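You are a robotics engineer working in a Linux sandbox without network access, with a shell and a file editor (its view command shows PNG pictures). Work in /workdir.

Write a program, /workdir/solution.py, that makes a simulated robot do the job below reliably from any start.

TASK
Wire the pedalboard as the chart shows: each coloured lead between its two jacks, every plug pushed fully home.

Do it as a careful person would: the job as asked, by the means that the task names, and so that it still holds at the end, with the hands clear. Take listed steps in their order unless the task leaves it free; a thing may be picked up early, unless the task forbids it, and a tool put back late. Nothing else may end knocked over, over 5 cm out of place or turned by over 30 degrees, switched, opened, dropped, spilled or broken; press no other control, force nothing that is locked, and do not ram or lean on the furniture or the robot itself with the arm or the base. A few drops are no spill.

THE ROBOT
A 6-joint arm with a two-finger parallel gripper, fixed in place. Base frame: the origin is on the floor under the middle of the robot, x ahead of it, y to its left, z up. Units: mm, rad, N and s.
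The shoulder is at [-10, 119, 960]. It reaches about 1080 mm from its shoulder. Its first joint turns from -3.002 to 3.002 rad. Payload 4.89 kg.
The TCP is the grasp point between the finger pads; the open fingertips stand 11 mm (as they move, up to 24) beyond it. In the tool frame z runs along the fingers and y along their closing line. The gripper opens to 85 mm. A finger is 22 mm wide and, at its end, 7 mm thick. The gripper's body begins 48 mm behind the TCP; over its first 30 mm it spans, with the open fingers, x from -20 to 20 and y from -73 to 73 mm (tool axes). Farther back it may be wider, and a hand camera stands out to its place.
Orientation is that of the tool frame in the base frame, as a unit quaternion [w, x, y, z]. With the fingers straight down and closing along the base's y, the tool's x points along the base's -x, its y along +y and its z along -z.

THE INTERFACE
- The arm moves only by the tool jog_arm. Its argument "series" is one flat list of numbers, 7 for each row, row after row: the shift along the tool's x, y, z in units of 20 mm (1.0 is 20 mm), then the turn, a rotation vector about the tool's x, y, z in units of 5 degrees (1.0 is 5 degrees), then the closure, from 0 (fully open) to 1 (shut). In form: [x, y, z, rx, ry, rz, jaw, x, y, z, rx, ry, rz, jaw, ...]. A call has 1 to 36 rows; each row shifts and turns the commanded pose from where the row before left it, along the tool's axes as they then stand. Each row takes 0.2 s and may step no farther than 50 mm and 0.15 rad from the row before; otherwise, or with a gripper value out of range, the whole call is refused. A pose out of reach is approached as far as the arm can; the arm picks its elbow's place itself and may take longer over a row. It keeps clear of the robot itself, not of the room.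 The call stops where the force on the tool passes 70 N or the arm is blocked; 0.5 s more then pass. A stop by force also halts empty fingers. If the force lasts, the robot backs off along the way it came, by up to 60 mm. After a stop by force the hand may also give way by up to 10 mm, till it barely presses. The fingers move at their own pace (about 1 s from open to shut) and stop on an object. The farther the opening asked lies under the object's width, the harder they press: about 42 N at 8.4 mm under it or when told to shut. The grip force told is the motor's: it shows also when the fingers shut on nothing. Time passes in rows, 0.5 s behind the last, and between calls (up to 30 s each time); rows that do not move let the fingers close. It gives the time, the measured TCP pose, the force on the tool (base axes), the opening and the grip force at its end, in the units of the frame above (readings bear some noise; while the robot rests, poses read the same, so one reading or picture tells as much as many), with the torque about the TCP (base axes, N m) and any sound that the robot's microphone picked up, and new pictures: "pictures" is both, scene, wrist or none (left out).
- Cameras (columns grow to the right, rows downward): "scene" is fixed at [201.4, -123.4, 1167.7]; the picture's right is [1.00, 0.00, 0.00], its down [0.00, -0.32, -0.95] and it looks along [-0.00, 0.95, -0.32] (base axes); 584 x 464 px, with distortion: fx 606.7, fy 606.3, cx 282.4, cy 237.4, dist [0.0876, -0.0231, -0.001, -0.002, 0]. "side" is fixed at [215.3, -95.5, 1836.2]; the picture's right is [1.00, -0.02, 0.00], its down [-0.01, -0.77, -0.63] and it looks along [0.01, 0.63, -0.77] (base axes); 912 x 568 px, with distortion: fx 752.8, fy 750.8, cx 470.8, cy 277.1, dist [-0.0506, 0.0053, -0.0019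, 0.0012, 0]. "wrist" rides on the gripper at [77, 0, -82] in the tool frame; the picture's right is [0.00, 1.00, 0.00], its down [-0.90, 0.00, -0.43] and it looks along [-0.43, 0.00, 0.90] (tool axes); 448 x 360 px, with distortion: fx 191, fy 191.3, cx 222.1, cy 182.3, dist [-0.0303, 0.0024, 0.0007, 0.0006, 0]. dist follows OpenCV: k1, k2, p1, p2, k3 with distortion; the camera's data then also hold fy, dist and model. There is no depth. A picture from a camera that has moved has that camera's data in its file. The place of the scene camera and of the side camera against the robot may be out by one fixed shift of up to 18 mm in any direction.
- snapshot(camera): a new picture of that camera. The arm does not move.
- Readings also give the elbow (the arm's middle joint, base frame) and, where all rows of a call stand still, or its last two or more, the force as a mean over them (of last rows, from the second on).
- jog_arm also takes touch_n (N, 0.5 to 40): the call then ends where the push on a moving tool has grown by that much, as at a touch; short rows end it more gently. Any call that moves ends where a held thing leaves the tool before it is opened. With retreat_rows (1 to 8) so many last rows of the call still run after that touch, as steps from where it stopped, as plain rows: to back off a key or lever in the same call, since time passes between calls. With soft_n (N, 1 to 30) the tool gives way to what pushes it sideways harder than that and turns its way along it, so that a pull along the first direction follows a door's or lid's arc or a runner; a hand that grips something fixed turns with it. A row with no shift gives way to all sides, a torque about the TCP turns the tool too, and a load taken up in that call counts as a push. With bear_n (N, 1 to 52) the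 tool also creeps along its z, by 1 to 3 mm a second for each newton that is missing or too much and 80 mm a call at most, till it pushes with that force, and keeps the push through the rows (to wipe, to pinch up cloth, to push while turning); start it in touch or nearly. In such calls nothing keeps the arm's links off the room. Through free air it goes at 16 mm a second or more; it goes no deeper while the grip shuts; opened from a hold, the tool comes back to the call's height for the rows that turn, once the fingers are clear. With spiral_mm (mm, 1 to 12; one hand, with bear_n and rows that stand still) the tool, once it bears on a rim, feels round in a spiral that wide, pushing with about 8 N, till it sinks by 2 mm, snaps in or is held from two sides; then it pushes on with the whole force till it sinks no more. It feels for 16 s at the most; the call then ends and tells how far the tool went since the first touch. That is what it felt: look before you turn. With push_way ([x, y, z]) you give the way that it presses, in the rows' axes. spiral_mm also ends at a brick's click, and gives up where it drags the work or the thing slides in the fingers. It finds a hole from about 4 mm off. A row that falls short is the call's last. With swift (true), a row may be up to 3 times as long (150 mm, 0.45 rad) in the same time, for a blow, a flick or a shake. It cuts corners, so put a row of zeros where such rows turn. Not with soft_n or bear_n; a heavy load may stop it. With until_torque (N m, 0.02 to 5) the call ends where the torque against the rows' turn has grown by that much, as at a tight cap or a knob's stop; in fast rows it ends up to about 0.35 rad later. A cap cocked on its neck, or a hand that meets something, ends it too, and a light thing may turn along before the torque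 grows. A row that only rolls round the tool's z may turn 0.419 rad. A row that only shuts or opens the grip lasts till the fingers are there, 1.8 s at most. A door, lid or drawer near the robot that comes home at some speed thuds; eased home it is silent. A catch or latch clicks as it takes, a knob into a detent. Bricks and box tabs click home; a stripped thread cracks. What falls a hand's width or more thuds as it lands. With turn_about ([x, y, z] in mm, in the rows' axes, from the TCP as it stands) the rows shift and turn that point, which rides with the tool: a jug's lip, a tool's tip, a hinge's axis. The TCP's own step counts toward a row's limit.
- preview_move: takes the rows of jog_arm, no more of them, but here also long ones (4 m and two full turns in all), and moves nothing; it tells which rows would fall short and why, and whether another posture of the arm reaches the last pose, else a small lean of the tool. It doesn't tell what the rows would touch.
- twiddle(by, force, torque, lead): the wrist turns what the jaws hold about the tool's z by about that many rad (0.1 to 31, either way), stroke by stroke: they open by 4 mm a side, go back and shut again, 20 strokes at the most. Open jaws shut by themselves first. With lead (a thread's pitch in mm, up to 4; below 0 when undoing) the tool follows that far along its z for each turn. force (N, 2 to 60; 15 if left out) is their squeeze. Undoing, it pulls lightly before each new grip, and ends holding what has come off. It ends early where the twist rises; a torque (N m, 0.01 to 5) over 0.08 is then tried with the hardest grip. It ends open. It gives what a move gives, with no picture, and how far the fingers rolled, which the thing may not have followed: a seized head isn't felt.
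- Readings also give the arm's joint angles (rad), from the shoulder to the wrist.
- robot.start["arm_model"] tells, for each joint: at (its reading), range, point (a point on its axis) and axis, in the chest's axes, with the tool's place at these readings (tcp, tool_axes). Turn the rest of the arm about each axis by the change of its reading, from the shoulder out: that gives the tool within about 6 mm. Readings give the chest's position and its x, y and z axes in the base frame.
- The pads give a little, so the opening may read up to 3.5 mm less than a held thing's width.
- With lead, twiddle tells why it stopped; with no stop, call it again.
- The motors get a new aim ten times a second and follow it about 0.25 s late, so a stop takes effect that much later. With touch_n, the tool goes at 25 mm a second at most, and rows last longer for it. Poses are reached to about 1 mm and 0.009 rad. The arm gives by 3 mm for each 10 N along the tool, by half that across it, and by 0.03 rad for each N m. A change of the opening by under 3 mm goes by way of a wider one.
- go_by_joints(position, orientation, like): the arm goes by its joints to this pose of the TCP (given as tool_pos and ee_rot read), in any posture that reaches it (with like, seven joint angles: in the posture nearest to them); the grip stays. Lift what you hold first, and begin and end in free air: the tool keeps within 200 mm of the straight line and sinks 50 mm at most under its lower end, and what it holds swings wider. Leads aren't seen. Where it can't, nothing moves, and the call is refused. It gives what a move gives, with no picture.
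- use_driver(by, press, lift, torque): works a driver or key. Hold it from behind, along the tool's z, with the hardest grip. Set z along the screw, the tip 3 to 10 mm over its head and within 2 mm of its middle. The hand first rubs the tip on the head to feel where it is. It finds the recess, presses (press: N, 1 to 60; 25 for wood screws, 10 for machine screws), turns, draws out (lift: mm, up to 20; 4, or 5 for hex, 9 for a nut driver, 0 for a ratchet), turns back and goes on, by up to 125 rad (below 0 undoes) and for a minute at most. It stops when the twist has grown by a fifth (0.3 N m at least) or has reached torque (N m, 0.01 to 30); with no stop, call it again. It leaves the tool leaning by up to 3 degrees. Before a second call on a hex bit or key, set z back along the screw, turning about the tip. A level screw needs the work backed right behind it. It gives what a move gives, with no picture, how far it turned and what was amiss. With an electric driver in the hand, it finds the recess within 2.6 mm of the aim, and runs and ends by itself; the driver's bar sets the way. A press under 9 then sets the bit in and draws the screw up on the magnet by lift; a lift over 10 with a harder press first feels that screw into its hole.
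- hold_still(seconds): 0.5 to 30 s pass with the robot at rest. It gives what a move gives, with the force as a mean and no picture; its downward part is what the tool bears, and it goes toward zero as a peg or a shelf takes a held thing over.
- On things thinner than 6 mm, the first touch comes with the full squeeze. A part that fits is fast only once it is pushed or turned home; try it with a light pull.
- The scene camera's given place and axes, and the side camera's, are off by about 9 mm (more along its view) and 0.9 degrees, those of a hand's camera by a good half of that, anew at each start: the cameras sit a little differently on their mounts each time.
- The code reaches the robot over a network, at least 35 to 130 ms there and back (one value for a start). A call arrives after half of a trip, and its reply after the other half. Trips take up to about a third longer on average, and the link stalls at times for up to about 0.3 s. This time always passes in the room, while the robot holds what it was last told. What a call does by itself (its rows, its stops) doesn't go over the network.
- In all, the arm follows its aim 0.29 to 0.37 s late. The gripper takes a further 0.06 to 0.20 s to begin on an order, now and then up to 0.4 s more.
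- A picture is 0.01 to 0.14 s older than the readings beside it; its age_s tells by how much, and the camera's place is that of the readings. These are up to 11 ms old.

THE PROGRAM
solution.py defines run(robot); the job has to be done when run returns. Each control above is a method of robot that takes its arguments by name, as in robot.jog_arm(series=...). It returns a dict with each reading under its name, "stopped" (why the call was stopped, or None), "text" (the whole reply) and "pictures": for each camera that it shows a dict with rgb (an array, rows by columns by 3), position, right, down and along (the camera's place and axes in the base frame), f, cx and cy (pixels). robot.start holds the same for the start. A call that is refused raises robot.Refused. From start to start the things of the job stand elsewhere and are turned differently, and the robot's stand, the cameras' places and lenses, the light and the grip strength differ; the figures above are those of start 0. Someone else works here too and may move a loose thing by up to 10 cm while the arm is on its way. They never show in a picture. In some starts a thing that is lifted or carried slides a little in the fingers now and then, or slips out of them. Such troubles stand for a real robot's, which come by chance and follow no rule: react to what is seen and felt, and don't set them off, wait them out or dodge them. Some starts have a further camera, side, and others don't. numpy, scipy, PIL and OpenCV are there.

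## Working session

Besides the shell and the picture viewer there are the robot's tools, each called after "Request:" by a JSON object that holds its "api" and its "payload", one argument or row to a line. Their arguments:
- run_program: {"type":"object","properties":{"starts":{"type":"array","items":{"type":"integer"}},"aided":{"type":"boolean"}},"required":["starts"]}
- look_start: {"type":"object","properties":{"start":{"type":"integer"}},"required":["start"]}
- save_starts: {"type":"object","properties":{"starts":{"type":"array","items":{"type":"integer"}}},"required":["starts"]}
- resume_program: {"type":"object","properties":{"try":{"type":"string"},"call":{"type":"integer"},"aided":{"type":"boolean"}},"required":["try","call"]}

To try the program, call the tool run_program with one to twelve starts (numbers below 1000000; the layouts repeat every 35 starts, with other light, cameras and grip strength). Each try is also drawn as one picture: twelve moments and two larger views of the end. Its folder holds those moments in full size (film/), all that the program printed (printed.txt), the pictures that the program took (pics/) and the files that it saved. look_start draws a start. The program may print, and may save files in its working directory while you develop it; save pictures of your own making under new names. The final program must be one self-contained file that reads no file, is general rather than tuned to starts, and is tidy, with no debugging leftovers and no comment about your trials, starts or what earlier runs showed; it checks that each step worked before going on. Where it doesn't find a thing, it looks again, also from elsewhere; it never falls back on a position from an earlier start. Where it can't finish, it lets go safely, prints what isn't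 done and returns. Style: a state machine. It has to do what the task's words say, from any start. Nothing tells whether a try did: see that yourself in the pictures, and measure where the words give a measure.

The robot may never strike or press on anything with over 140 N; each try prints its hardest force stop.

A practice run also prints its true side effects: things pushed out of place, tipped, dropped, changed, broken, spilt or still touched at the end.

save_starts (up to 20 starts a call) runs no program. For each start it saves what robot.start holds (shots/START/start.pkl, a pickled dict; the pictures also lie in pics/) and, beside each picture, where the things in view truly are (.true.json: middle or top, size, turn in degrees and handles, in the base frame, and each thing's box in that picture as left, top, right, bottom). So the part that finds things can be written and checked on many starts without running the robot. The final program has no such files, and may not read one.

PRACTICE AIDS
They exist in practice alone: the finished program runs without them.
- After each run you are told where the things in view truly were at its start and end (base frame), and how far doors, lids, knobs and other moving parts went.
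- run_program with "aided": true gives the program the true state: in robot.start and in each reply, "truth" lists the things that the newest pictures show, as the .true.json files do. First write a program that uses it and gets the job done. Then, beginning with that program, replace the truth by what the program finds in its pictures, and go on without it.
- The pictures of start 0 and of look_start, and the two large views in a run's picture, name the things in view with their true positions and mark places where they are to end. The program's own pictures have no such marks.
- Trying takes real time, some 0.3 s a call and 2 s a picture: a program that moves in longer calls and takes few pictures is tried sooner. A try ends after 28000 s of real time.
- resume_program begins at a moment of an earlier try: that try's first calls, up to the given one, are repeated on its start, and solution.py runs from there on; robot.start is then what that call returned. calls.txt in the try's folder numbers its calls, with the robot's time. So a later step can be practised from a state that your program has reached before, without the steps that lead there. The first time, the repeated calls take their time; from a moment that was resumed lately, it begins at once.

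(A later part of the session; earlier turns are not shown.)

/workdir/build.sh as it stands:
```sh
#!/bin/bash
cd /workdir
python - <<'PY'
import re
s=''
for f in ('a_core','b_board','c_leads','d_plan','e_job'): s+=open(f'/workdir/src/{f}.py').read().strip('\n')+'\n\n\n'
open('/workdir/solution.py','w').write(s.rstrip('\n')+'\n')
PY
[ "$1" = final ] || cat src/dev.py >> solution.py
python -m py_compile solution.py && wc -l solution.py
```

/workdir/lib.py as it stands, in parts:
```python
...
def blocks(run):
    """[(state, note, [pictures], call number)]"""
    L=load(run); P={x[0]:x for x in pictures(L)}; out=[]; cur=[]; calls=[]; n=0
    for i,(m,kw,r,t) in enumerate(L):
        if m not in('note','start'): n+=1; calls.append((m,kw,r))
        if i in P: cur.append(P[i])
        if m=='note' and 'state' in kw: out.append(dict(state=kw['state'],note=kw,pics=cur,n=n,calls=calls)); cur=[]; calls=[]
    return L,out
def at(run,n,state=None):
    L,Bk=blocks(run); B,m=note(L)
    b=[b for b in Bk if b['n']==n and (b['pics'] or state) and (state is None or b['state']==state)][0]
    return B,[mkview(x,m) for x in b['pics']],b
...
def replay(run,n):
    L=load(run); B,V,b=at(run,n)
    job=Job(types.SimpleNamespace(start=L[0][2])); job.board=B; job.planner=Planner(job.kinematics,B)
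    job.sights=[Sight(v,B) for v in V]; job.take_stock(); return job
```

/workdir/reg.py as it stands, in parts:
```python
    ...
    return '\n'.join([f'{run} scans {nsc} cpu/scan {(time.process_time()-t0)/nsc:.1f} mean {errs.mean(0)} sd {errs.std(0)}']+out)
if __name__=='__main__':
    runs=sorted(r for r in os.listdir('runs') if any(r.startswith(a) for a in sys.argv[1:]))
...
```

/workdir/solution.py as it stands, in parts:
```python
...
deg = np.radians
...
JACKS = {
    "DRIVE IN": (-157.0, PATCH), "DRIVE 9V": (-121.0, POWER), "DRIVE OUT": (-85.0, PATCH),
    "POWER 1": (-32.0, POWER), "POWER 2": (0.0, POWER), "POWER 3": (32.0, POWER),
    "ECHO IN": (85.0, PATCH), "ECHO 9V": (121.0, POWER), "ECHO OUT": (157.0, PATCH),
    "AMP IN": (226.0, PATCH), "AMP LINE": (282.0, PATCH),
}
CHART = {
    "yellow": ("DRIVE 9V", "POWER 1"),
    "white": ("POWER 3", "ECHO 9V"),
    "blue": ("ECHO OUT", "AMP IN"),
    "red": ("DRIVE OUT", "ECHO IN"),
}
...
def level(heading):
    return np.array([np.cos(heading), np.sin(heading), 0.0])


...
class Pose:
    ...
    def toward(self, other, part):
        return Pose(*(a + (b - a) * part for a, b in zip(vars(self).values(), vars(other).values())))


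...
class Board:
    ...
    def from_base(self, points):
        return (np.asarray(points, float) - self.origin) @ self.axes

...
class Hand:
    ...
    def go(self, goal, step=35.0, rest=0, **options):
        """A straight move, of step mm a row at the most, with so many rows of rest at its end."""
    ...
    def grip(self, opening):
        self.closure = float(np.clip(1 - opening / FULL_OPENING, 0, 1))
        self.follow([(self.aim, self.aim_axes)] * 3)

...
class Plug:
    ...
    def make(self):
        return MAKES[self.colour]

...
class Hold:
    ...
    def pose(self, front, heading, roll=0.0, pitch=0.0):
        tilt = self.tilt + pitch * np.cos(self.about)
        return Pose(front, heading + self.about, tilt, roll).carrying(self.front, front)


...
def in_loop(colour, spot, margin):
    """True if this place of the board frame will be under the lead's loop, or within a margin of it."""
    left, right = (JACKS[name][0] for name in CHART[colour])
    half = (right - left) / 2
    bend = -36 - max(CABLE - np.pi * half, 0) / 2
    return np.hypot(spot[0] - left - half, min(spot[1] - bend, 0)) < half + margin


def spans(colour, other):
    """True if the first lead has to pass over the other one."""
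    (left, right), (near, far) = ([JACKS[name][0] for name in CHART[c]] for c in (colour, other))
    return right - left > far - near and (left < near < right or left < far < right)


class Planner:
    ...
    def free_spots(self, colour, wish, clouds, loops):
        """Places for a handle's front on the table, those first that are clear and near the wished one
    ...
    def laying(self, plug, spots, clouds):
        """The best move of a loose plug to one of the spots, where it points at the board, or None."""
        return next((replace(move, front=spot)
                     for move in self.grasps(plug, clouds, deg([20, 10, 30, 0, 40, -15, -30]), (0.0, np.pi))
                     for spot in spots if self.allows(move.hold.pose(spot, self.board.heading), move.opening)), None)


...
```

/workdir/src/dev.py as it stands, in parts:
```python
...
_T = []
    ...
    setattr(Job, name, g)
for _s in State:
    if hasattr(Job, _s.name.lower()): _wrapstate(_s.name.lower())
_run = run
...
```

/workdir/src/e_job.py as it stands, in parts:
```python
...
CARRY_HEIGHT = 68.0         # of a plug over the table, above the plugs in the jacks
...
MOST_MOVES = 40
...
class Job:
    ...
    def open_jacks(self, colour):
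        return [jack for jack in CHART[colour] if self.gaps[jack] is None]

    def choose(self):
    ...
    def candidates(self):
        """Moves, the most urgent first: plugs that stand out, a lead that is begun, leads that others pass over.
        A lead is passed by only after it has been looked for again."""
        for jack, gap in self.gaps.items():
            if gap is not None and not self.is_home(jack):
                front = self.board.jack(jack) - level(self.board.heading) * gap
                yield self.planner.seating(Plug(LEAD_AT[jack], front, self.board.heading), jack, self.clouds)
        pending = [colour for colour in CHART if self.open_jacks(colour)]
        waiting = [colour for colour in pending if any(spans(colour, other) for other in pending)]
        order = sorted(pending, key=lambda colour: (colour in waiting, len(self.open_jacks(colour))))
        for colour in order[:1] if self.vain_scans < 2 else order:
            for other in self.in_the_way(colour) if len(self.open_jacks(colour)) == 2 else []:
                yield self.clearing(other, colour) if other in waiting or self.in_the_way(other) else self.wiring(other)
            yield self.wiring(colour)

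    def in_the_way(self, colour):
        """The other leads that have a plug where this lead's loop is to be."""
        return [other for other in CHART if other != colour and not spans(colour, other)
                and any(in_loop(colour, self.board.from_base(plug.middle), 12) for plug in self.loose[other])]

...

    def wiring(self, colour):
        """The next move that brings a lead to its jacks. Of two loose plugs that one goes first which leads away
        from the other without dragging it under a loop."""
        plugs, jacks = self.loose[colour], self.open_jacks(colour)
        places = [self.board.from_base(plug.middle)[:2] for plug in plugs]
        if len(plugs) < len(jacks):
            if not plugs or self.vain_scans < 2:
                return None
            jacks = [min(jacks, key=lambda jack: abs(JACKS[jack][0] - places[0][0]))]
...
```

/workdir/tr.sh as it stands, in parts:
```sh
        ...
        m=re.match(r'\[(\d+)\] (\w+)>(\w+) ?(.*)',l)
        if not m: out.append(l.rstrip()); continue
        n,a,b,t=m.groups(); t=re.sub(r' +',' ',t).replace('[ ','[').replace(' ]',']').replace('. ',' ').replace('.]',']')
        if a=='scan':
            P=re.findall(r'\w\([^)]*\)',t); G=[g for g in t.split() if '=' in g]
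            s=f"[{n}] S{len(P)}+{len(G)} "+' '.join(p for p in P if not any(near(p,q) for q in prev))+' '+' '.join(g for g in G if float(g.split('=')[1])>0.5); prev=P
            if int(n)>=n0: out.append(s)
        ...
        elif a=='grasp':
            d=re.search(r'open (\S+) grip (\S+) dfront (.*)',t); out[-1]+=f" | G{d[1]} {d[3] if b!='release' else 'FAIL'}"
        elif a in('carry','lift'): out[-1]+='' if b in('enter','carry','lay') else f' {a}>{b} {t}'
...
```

View /workdir/v/a.png

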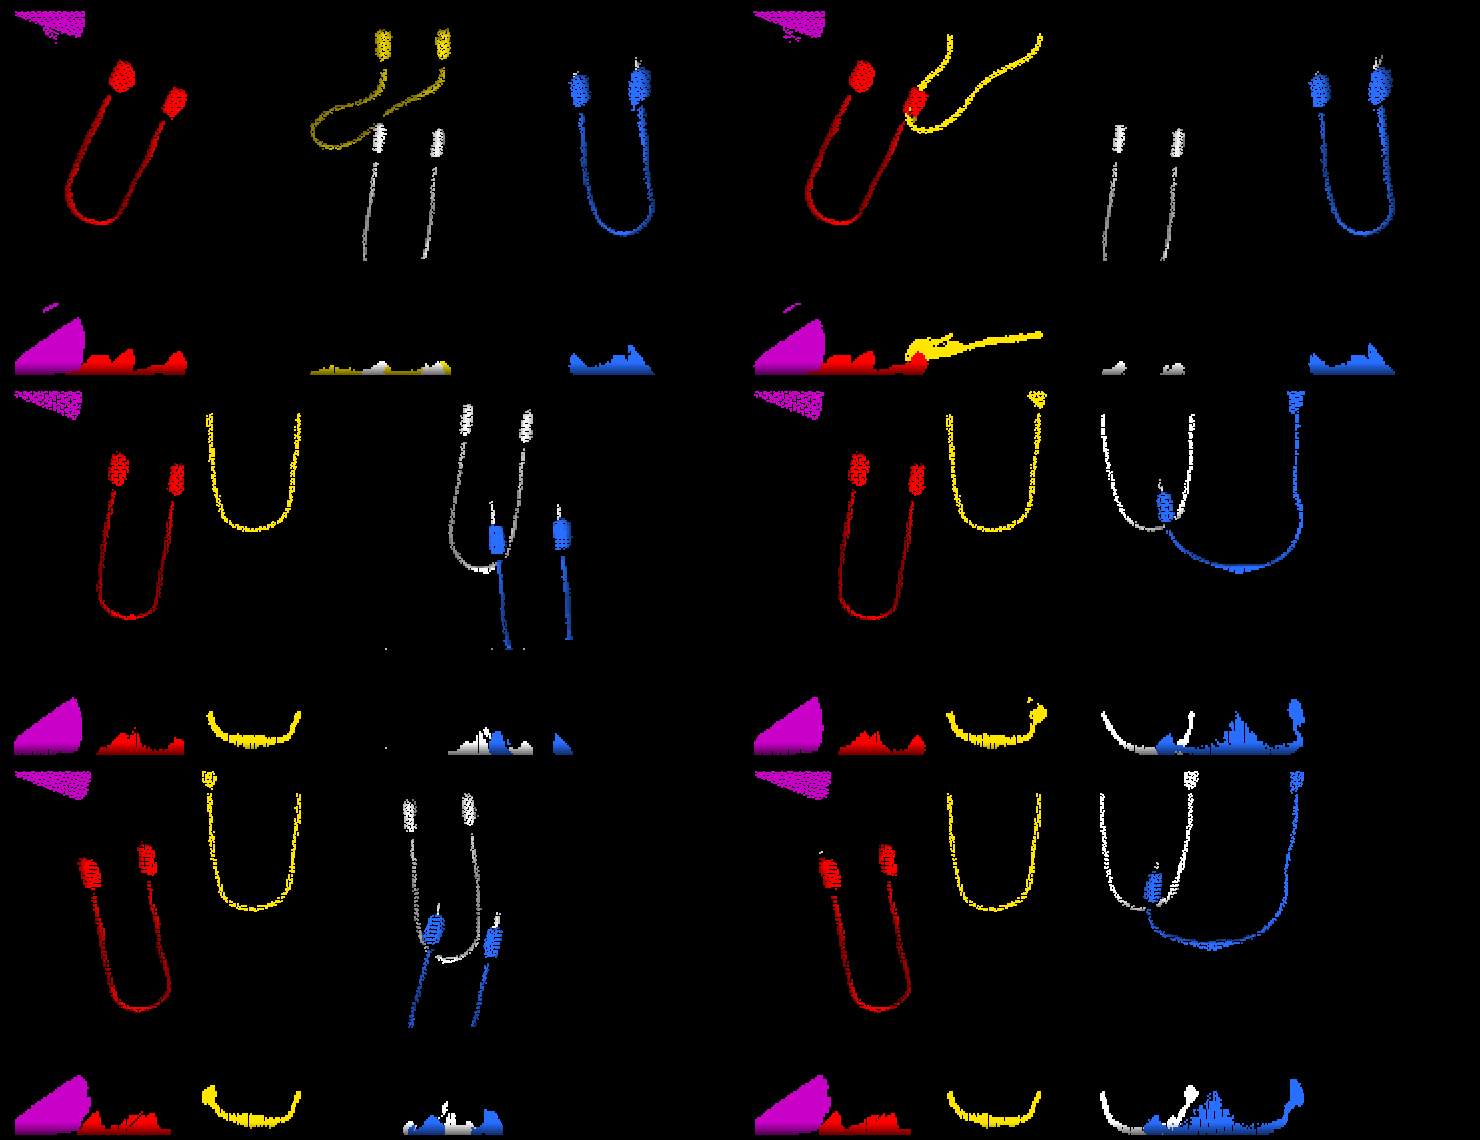

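```bash
cd /workdir && python - <<'E'
p='/workdir/src/e_job.py'; s=open(p).read()
old=s[s.index("            for other in self.in_the_way(colour) if"):s.index("    def wiring(")]
new='''            if len(self.open_jacks(colour)) == 2 and self.moves < MOST_MOVES / 2:
                yield from (self.clearing(other, colour) for other in CHART if not spans(colour, other))
            yield self.wiring(colour)

    def spots(self, colour, wish):
        loops = [name for name in CHART if name != colour and (spans(colour, name) or not self.open_jacks(name))]
        return self.planner.free_spots(colour, wish, self.clouds, loops)

    def clearing(self, colour, owner):
        """The next move that takes a lead's plugs sideways out of the area that another lead will sweep over on
        its way to its jacks; None if they are not in it, or are too hard to get at."""
        ends = [JACKS[jack][0] for jack in CHART[owner]]
        corners = [(x, y) for x in ends for y in (0, -130)] + [
            self.board.from_base(plug.front - plug.way * back)[:2] for plug in self.loose[owner] for back in (0, 165)]
        area = cv2.convexHull(np.float32(corners))
        places = [self.board.from_base(plug.middle)[:2] for plug in self.loose[colour]]
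        if colour == owner or not any(in_loop(owner, place, 40) or cv2.pointPolygonTest(area, place, True) > -12
                                      for place in places):
            return None
        side = 1 if JACKS[CHART[colour][0]][0] > np.mean(ends) else -1
        near = side * max(np.max(side * area[..., 0]) + 40, max(side * x for x in ends) + 55)
        wishes = [near + side * 62, near][-len(places):]
        for plug, (x, y), wish in zip(self.loose[colour][::-side], places[::-side], wishes):
            spots = [spot for spot in self.spots(colour, (wish, np.clip(y + 13, -120, -80)))
                     if (self.board.from_base(spot)[0] - x) * side > 18]
            move = self.planner.laying(plug, spots, self.clouds) if (wish - x) * side > 18 else None
            if move and (move.cost < 50 or spans(colour, owner)):
                return move
        return None

'''
s=s.replace(old,new)
open(p,'w').write(s)
p='/workdir/src/dev.py'; s=open(p).read()
s=s.replace("for _s in State:\n","""_CHAOS = 0
_rng = np.random.default_rng()
def _chaos(name):
    f = getattr(Job, name)
    def g(job):
        h, m, u = job.hand, job.move, _rng.random(); way = level(job.board.heading)
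        if u < 0.2 * _CHAOS:
            front = m.front - way * (m.plug.make.pin + 14) * (name == 'carry'); front = np.r_[front[:2], job.board.table + CARRY_HEIGHT]
            k = _rng.random(); h.go(h.pose.toward(job.hold.pose(front, job.board.heading, m.roll), k), step=20)
            h.grip(2 * m.plug.make.radius + 5); h.grip(0); _T.append(f'   CHAOS drop {k:.1f}')
        elif u < 0.45 * _CHAOS and name == 'carry':
            d = _rng.normal(0, [2.5, 0, 2.5]); t = _rng.normal(0, deg(5))
            job.hold = replace(job.hold, front=job.hold.front + d, tilt=job.hold.tilt + t); _T.append(f'   CHAOS slide {d.round(1)} {np.degrees(t):.0f}')
        return f(job)
    setattr(Job, name, g)
if _CHAOS: _chaos('carry'); _chaos('lay')
for _s in State:
""")
open(p,'w').write(s)
p='/workdir/build.sh'; s=open(p).read()
s=s.replace("python -m py_compile","""[ "$1" = chaos ] && sed -i 's/^_CHAOS = 0/_CHAOS = 1/' solution.py
python -m py_compile""")
open(p,'w').write(s)
p='/workdir/tr.sh'; s=open(p).read()
s=s.replace("        if not m: out.append(l.rstrip()); continue","""        if not m:
            if 'CHAOS' in l:
                if out: out[-1]+=' '+l.strip()
            else: out.append(l.rstrip())
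            continue""")
s=s.replace("if b!='release' else 'FAIL'}\"","if b!='release' else 'FAIL'}\".replace('-0 ','0 ')")
open(p,'w').write(s)
E
cat > t10.py <<'E'
from lib import *
import sys
from multiprocessing import Pool
def one(run):
    L,Bk=blocks(run); out=run
    S=[b for b in Bk if b['state']=='scan']
    pick=[S[0]]+[b for b in S if 'P1=' in b['note']['text'] and 'P3=' not in b['note']['text']][:1]
    for b in pick:
        job=replay(run,b['n']); job.home_gaps={j:g for j,g in job.gaps.items() if g is not None}; job.choose(); m=job.move; B=job.board
        out+=f" | {m.plug.colour} {B.from_base(m.plug.middle)[:2].round()} -> {m.jack or B.from_base(m.front)[:2].round()} c{m.cost:.0f}"
    return out
if __name__=='__main__':
    with Pool(2) as P:
        for s in P.imap(one,sorted(r for r in os.listdir('runs') if any(r.startswith(a) for a in sys.argv[1:]))): print(s)
E
export OMP_NUM_THREADS=1 OPENBLAS_NUM_THREADS=1; python t10.py 010 012 013
```

```text
010_start16 | red [-152. -113.] -> [-240. -105.] c3 | white [ 75. -80.] -> POWER 3 c0
010_start2 | red [-164.  -73.] -> [-240.  -75.] c0 | white [  79. -143.] -> POWER 3 c0multiprocessing.pool.RemoteTraceback: 
"""
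Traceback (most recent call last):
  File "/workdir/t10.py", line 10, in one
    out+=f" | {m.plug.colour} {B.from_base(m.plug.middle)[:2].round()} -> {m.jack or B.from_base(m.front)[:2].round()} c{m.cost:.0f}"
               ^^^^^^
AttributeError: 'NoneType' object has no attribute 'plug'
"""

The above exception was the direct cause of the following exception:

Traceback (most recent call last):
  File "/workdir/t10.py", line 14, in <module>
    for s in P.imap(one,sorted(r for r in os.listdir('runs') if any(r.startswith(a) for a in sys.argv[1:]))): print(s)
             ~~~~~~^^^^^^^^^^^^^^^^^^^^^^^^^^^^^^^^^^^^^^^^^^^^^^^^^^^^^^^^^^^^^^^^^^^^^^^^^^^^^^^^^^^^^^^^^
AttributeError: 'NoneType' object has no attribute 'plug'
```

```bash
cd /workdir && ls && cat build.sh && wc -l src/*.py && cat src/e_job.py
```

```text
__pycache__
an.sh
base_part.py
boards.pkl
build.sh
feas.py
kin.py
lib.py
ortho.py
pics
reg.py
rough.pkl
rough.py
runs
sfm.py
shots
solution.py
src
start0
stats.py
t1.py
t10.py
t11.py
t12.py
t13.py
t2.py
t3.py
t4.py
t5.py
t6.py
t7.py
t8.py
t9.py
tr.sh
util.py
v
views.pkl
#!/bin/bash
cd /workdir
python - <<'PY'
import re
s=''
for f in ('a_core','b_board','c_leads','d_plan','e_job'): s+=open(f'/workdir/src/{f}.py').read().strip('\n')+'\n\n\n'
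open('/workdir/solution.py','w').write(s.rstrip('\n')+'\n')
PY
[ "$1" = final ] || cat src/dev.py >> solution.py
[ "$1" = chaos ] && sed -i 's/^_CHAOS = 0/_CHAOS = 1/' solution.py
python -m py_compile solution.py && wc -l solution.py
  329 src/a_core.py
   93 src/b_board.py
  226 src/c_leads.py
  178 src/d_plan.py
   55 src/dev.py
  368 src/e_job.py
   60 src/x1.py
   26 src/x2.py
 1335 total
# ---------------------------------------------------------------------------------------------- the job

# Shifts of the hand, one after the other, while no camera shows the board.
SEARCH = np.array([(0, 0, 80), (-160, 0, 0), (0, -100, 0), (-160, 0, 0), (0, 160, 0), (160, 0, 0)], float)
# Poses of the TCP for measuring the jacks: x, y, z in the board frame, then heading and tilt in degrees.
SURVEY = [(0, -75, 85, 0, 30), (30, -55, 45, 0, 38), (120, -90, 55, -30, 35), (-20, -80, 55, 35, 35),
          (0, -110, 110, -90, 0), (120, -130, 40, -180, -45), (-70, -135, 45, -180, -45), (0, -90, 110, 0, 0)]
# Places of the camera for seeing the leads: x, y, z in the board frame, then the hand's tilt in degrees.
SCAN = [(-270, -230, 185, 10), (-200, -115, 175, 5), (-130, -230, 185, 10), (-60, -115, 175, 5), (10, -230, 185, 10),
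        (80, -115, 175, 5), (150, -230, 185, 10), (220, -125, 170, 8), (290, -230, 175, 12)]
# Shifts of those places for looking again.
ASIDES = np.array([(0, 0, 0), (35, 25, -25), (-35, -55, 0), (20, -30, -35), (-25, 45, 10)], float)
CAMERA = np.array([77.0, 0.0, -82.0])
CARRY_HEIGHT = 68.0         # of a plug over the table, above the plugs in the jacks
SLACK = 215.0               # two plugs of a lead that are farther apart drag each other
# Where the pin is tried around a jack: to the right and up.
PECKS = [(0, 0), (0, 2.5), (0, -2.5), (2.2, 0), (-2.2, 0), (0, 5), (0, -5), (2.2, 2.5), (-2.2, 2.5), (2.2, -2.5),
         (-2.2, -2.5)]
MOST_MOVES = 40
MOST_SURVEYS = 3


class State(Enum):
    LOCATE = auto()         # find the board roughly
    SURVEY = auto()         # measure the jacks and the camera's mount
    SCAN = auto()           # see where the leads are, and how deep the plugs sit
    CHOOSE = auto()         # plan the next move
    APPROACH = auto()       # go over a loose plug and check it
    GRASP = auto()
    LIFT = auto()
    LAY = auto()            # set the plug down on the table
    CARRY = auto()          # bring it before its jack
    ENTER = auto()          # feel the pin into the jack
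    PRESS = auto()          # push the plug home
    PUT_BACK = auto()       # give the try up
    RELEASE = auto()
    PARK = auto()           # go clear and report
    DONE = auto()


class Job:
    """The state machine. Each state is a method that gives the next state."""

    def __init__(self, robot):
        self.robot, self.hand, self.kinematics = robot, Hand(robot), Kinematics(robot.start)
        self.board = self.planner = self.move = self.hold = None
        self.sights, self.clouds, self.loose = [], {}, {}
        self.gaps = dict.fromkeys(LEAD_AT)      # how far each jack's plug stands out; None for no plug
        self.home_gaps = {}                     # the same as first seen after the plug was pushed home
        self.pushes = Counter()
        self.moves = self.surveys = self.vain_scans = 0

    def run(self):
        state = State.LOCATE
        while state is not State.DONE:
            try:
                state = getattr(self, state.name.lower())()
            except self.robot.Refused as refusal:
                print(f"A call was refused in state {state.name}: {refusal}")
                state = State.DONE if state is State.PARK else State.PARK

    # ---- finding things

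    def locate(self):
        """Finds the pedals with any camera, then goes over them and finds them with the hand's camera."""
        hand = self.hand
        for shift in SEARCH:
            views = (View(self.robot.snapshot(camera=name)["pictures"][name])
                     for name in ("scene", "side", "wrist") if name in self.robot.start["pictures"])
            for board in filter(None, map(sight_board, views)):
                pose = Pose(board.to_base([0, -110, 230]), board.heading, deg(10))
                if self.kinematics.reaches(pose, board.table):
                    hand.go(pose.shifted(UP * max(0, hand.place[2] - pose.place[2])), rest=2)
                    self.board = sight_board(hand.look())
                    if self.board:
                        return State.SURVEY
            hand.shift(shift, rest=2)
        print("The pedalboard was not found.")
        return State.PARK

    def survey(self):
        """Measures the row of jacks from many sides, which also tells how the camera sits on the hand."""
        hand, board, sightings, misfit = self.hand, self.board, [], np.inf
        for x, y, z, heading, tilt in SURVEY:
            place = board.to_base(np.add([x, y, z], [15 * self.surveys, 0, 0]))
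            pose = Pose(place, board.heading + deg(heading), deg(tilt))
            if not self.kinematics.reaches(pose, board.table):
                continue
            hand.go(pose, rest=2)
            view = hand.look()
            board = board if sightings else align_board(view, board)
            jacks = find_jacks(view, board, 7.0) if board else {}
            if len(jacks) >= 3:
                sightings.append((view.picture, jacks))
                board, hand.mount, misfit = calibrate(sightings, board, hand.mount)
            elif not sightings:
                break
        self.surveys += 1
        if len(sightings) >= 4 and misfit < 0.5:
            self.board, self.planner = board, Planner(self.kinematics, board)
            return State.SCAN
        hand.mount = np.zeros(6)
        hand.shift(UP * 120)
        if self.surveys < MOST_SURVEYS:
            return State.LOCATE
        print("The jacks could not be measured.")
        return State.PARK

    def scan(self):
        """Looks over the table and the jacks from several places."""
        hand, board = self.hand, self.board
        hand.closure, self.sights = 0.0, []
        for x, y, z, tilt in SCAN[::1 if board.from_base(hand.place)[0] < 20 else -1]:
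            for ease in range(6):
                camera = board.to_base(ASIDES[self.vain_scans] + [x - 10 * ease, y - 15 * ease, z - 5 * ease])
                pose = Pose(camera, board.heading, deg(tilt + 4 * ease)).carrying(CAMERA, camera)
                if self.planner.allows(pose, FULL_OPENING):
                    hand.go(pose, step=45, rest=2)
                    self.sights.append(Sight(hand.look(), board))
                    break
        self.take_stock()
        return State.CHOOSE

    def take_stock(self):
        board = self.board
        self.clouds = lead_clouds(self.sights, board)
        for colour, jacks in CHART.items():
            self.gaps.update({jack: seat_gap(colour, jack, board, self.sights) for jack in jacks})
            taken = [board.jack(jack) for jack in jacks if self.gaps[jack] is not None]
            plugs = [plug for plug in find_plugs(colour, self.clouds[colour], self.sights, board.table)
                     if board.from_base(plug.middle)[2] < -12
                     or all(np.linalg.norm(plug.front - jack) > 32 for jack in taken)]
            self.loose[colour] = sorted(plugs[:2 - len(taken)], key=lambda plug: board.from_base(plug.middle)[0])
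        for jack, first in self.home_gaps.items():
            if first is None:
                self.home_gaps[jack] = self.gaps[jack]

    # ---- choosing the next move

    def is_home(self, jack):
        """True if the jack's plug was pushed home and has not been seen to come out since."""
        gap, first = self.gaps[jack], self.home_gaps.get(jack)
        return gap is not None and first is not None and gap < min(first + 0.9, 1.3)

    def open_jacks(self, colour):
        return [jack for jack in CHART[colour] if self.gaps[jack] is None]

    def choose(self):
        if all(map(self.is_home, LEAD_AT)) or self.moves >= MOST_MOVES:
            return State.PARK
        self.move = next(filter(None, self.candidates()), None)
        if self.move is None:
            self.vain_scans += 1
            return State.SCAN if self.vain_scans < len(ASIDES) else State.PARK
        self.vain_scans = 0
        self.moves += 1
        return State.GRASP if self.move.slide is None else State.APPROACH

    def candidates(self):
        """Moves, the most urgent first: plugs that stand out, a lead that is begun, leads that others pass over.
        A lead is passed by only after it has been looked for again."""
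        for jack, gap in self.gaps.items():
            if gap is not None and not self.is_home(jack):
                front = self.board.jack(jack) - level(self.board.heading) * gap
                yield self.planner.seating(Plug(LEAD_AT[jack], front, self.board.heading), jack, self.clouds)
        pending = [colour for colour in CHART if self.open_jacks(colour)]
        waiting = [colour for colour in pending if any(spans(colour, other) for other in pending)]
        order = sorted(pending, key=lambda colour: (colour in waiting, len(self.open_jacks(colour))))
        for colour in order[:1] if self.vain_scans < 2 else order:
            if len(self.open_jacks(colour)) == 2 and self.moves < MOST_MOVES / 2:
                yield from (self.clearing(other, colour) for other in CHART if not spans(colour, other))
            yield self.wiring(colour)

    def spots(self, colour, wish):
        loops = [name for name in CHART if name != colour and (spans(colour, name) or not self.open_jacks(name))]
        return self.planner.free_spots(colour, wish, self.clouds, loops)

    def clearing(self, colour, owner):
        """The next move that takes a lead's plugs sideways out of the area that another lead will sweep over on
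        its way to its jacks; None if they are not in it, or are too hard to get at."""
        ends = [JACKS[jack][0] for jack in CHART[owner]]
        corners = [(x, y) for x in ends for y in (0, -130)] + [
            self.board.from_base(plug.front - plug.way * back)[:2] for plug in self.loose[owner] for back in (0, 165)]
        area = cv2.convexHull(np.float32(corners))
        places = [self.board.from_base(plug.middle)[:2] for plug in self.loose[colour]]
        if colour == owner or not any(in_loop(owner, place, 40) or cv2.pointPolygonTest(area, place, True) > -12
                                      for place in places):
            return None
        side = 1 if JACKS[CHART[colour][0]][0] > np.mean(ends) else -1
        near = side * max(np.max(side * area[..., 0]) + 40, max(side * x for x in ends) + 55)
        wishes = [near + side * 62, near][-len(places):]
        for plug, (x, y), wish in zip(self.loose[colour][::-side], places[::-side], wishes):
            spots = [spot for spot in self.spots(colour, (wish, np.clip(y + 13, -120, -80)))
                     if (self.board.from_base(spot)[0] - x) * side > 18]
            move = self.planner.laying(plug, spots, self.clouds) if (wish - x) * side > 18 else None
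            if move and (move.cost < 50 or spans(colour, owner)):
                return move
        return None

    def wiring(self, colour):
        """The next move that brings a lead to its jacks. Of two loose plugs that one goes first which leads away
        from the other without dragging it under a loop."""
        plugs, jacks = self.loose[colour], self.open_jacks(colour)
        places = [self.board.from_base(plug.middle)[:2] for plug in plugs]
        if len(plugs) < len(jacks):
            if not plugs or self.vain_scans < 2:
                return None
            jacks = [min(jacks, key=lambda jack: abs(JACKS[jack][0] - places[0][0]))]
        loops = [name for name in CHART if not self.open_jacks(name)]
        options = []
        for plug, jack, other, side in zip(plugs, jacks, places[::-1], (1, -1)):
            move, fault = self.planner.plugging(plug, jack, self.clouds), 0.0
            if len(plugs) == 2:
                offset = other - [JACKS[jack][0], 0]
                drag = [other - offset * part for part in np.arange(0, 1 - SLACK / np.linalg.norm(offset), 0.02)]
                fault = (60 * any(in_loop(name, other, 45) for name in loops) - 0.5 * min(offset[0] * side, 150)
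                         + 500 * any(in_loop(name, spot, 25) for name in loops for spot in drag)
                         + 500 * (offset[0] * side < -30))
            if move:
                options.append((move.cost + fault, fault, move))
        _, fault, move = min(options, key=lambda option: option[0], default=(0, np.inf, None))
        if fault < 300:
            return move
        if move is None:
            wishes = [(plug, (JACKS[jack][0], -100)) for plug, jack in zip(plugs, jacks)]
        else:
            middle = np.mean([JACKS[jack][0] for jack in jacks])
            nearer = int(abs(places[1][0] - middle) < abs(places[0][0] - middle))
            wishes = [(plugs[nearer], (middle, -140))] if abs(places[nearer][0] - middle) > 60 else []
        layings = (self.planner.laying(plug, self.spots(colour, wish), self.clouds) for plug, wish in wishes)
        return next(filter(None, layings), move)

    # ---- handling a plug

    @property
    def holding(self):
        return abs(self.hand.opening - 2 * self.move.plug.make.radius) < 2

    def tip(self):
        """Where the pin's tip is taken to be, from the jack, in the board's axes."""
        tip = self.hand.place + self.hand.axes @ (self.hold.front + self.hold.way * self.move.plug.make.pin)
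        return (tip - self.move.front) @ self.board.axes

    def approach(self):
        """Goes over the plug and makes sure, from close by, that it still lies there."""
        hand, move = self.hand, self.move
        hand.closure = 1 - move.opening / FULL_OPENING
        over = move.grasp.shifted(UP * 70 - level(move.grasp.heading) * 10)
        hand.go(over.shifted(UP * max(0, hand.place[2] - 20 - over.place[2])))
        hand.go(over, rest=2)
        sight = Sight(hand.look(), self.board)
        if Likeness(move.plug, [sight]).overlap(move.plug) < 0.3:
            self.planner.failed.append(move)
            return State.RELEASE
        plug, _ = fit_plug(move.plug, self.sights + [sight], self.board.table)
        self.move = (self.planner.plugging(plug, move.jack, self.clouds) if move.jack else
                     self.planner.laying(plug, [move.front], self.clouds)) or move
        return State.GRASP

    def grasp(self):
        """Lowers the fingers around the handle and shuts them. Their depth and opening tell if they have it."""
        hand, move = self.hand, self.move
        hand.closure = 1 - move.opening / FULL_OPENING
        hand.go(move.grasp.shifted(UP * 70))
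        hand.go(move.grasp.shifted(UP * 18), step=12, rest=1)
        hand.settle(move.grasp.place + UP * 18, 0.8)
        hand.shift(UP * (move.grasp.place[2] - hand.place[2]), step=2, touch_n=4, rest=1)
        if hand.place[2] - move.grasp.place[2] < move.plug.make.radius - 2:
            hand.grip(0)
            if self.holding:
                self.hold = replace(move.hold, front=(move.plug.front - hand.place) @ hand.axes * [1, 0, 1])
                return State.PRESS if move.slide is None else State.LIFT
        self.planner.failed.append(move)
        return State.RELEASE

    def lift(self):
        hand, move = self.hand, self.move
        if move.slide.any():
            hand.shift(UP * 4)
            hand.shift(move.slide, step=8)
        if self.holding:
            hand.shift(UP * (self.board.table + CARRY_HEIGHT - move.plug.front[2]), step=15, rest=1)
        hand.look()
        if not self.holding:
            return State.RELEASE
        return State.CARRY if move.jack else State.LAY

    def lay(self):
        hand, front = self.hand, self.move.front
        down = self.hold.pose(front, self.board.heading)
        hand.go(down.shifted(UP * (self.board.table + CARRY_HEIGHT - front[2])), step=20)
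        if self.holding:
            hand.go(down.shifted(UP * 25), step=12)
            hand.go(down.shifted(UP * 0.5), step=2, touch_n=3)
        return State.RELEASE

    def carry(self):
        hand, move, way = self.hand, self.move, level(self.board.heading)
        mouth = self.hold.pose(move.front - way * move.plug.make.pin, self.board.heading, move.roll)
        arrived = (hand.go(mouth.shifted(UP * (CARRY_HEIGHT - JACK_HEIGHT) - way * 14), step=20) and self.holding
                   and hand.go(mouth.shifted(-way * 5), step=10, rest=2))
        hand.look()
        if not self.holding:
            return State.RELEASE
        return State.ENTER if arrived else State.PUT_BACK

    def enter(self):
        """Feels the pin into the jack."""
        hand, axes = self.hand, self.board.axes
        for right, up in PECKS:
            hand.shift(axes[:, 1] * (-4 - self.tip()[1]), step=5)
            hand.settle(hand.place + axes @ (np.array([right, -4, up]) - self.tip()), 0.5, axes[:, 1])
            hand.shift(axes[:, 1] * (7 - self.tip()[1]), step=1.2, touch_n=5)
            if not self.holding:
                return State.RELEASE
            if self.tip()[1] > 3.5:
                return State.PRESS
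        return State.PUT_BACK

    def press(self):
        """Pushes until the plug is heard to snap home. One that stays silent is taken anew and pushed again,
        and counts as home if it then looks so."""
        hand, jack, pin = self.hand, self.move.jack, self.move.plug.make.pin
        hand.sounds = ""
        self.home_gaps.pop(jack, None)
        self.pushes[jack] += 1
        for _ in range(3):
            hand.shift(level(self.board.heading) * (pin + 8 - self.tip()[1]), step=1.2, touch_n=19)
            if "snap" in hand.sounds or not self.holding:
                break
        hand.look()
        if "snap" in hand.sounds or (self.move.slide is None and self.tip()[1] > pin - 1):
            self.home_gaps[jack] = None
        if "snap" not in hand.sounds and self.holding and (self.tip()[1] < pin - 4 or self.pushes[jack] > 3):
            self.home_gaps.pop(jack, None)
            self.pushes[jack] = 0
            return State.PUT_BACK
        return State.RELEASE

    def put_back(self):
        """Draws the plug away from the jack, to lay it down and take it anew."""
        hand, move = self.hand, self.move
        hand.shift(level(self.board.heading) * min(-14 - self.tip()[1], 0), step=5)
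        hand.shift(UP * (CARRY_HEIGHT - JACK_HEIGHT - self.tip()[2]), step=10)
        self.move = replace(move, front=self.spots(move.plug.colour, (JACKS[move.jack][0], -110))[0], jack=None)
        return State.LAY if self.holding else State.RELEASE

    def release(self):
        hand = self.hand
        hand.shift(hand.place - hand.aim)
        hand.grip(self.move.opening)
        hand.shift(UP * max(self.board.origin[2] + 80 - hand.place[2], 10) - level(hand.pose.heading) * 10, step=15)
        return State.SCAN

    def park(self):
        """Reports what is left undone, sets down what the hand still holds, and goes clear."""
        undone = [f"{colour} plug in {jack}" for jack, colour in LEAD_AT.items() if not self.is_home(jack)]
        print("Not done: " + ", ".join(undone) if undone else "All leads are wired and pushed home.")
        if self.hand.closure == 1:
            self.hand.shift(UP * (self.board.table + 25 - self.hand.place[2]), step=2, touch_n=3)
            self.release()
        if self.planner:
            self.hand.go(Pose(self.board.to_base([0, -170, 200]), self.board.heading, deg(10)))
        return State.DONE


def run(robot):
    Job(robot).run()
```

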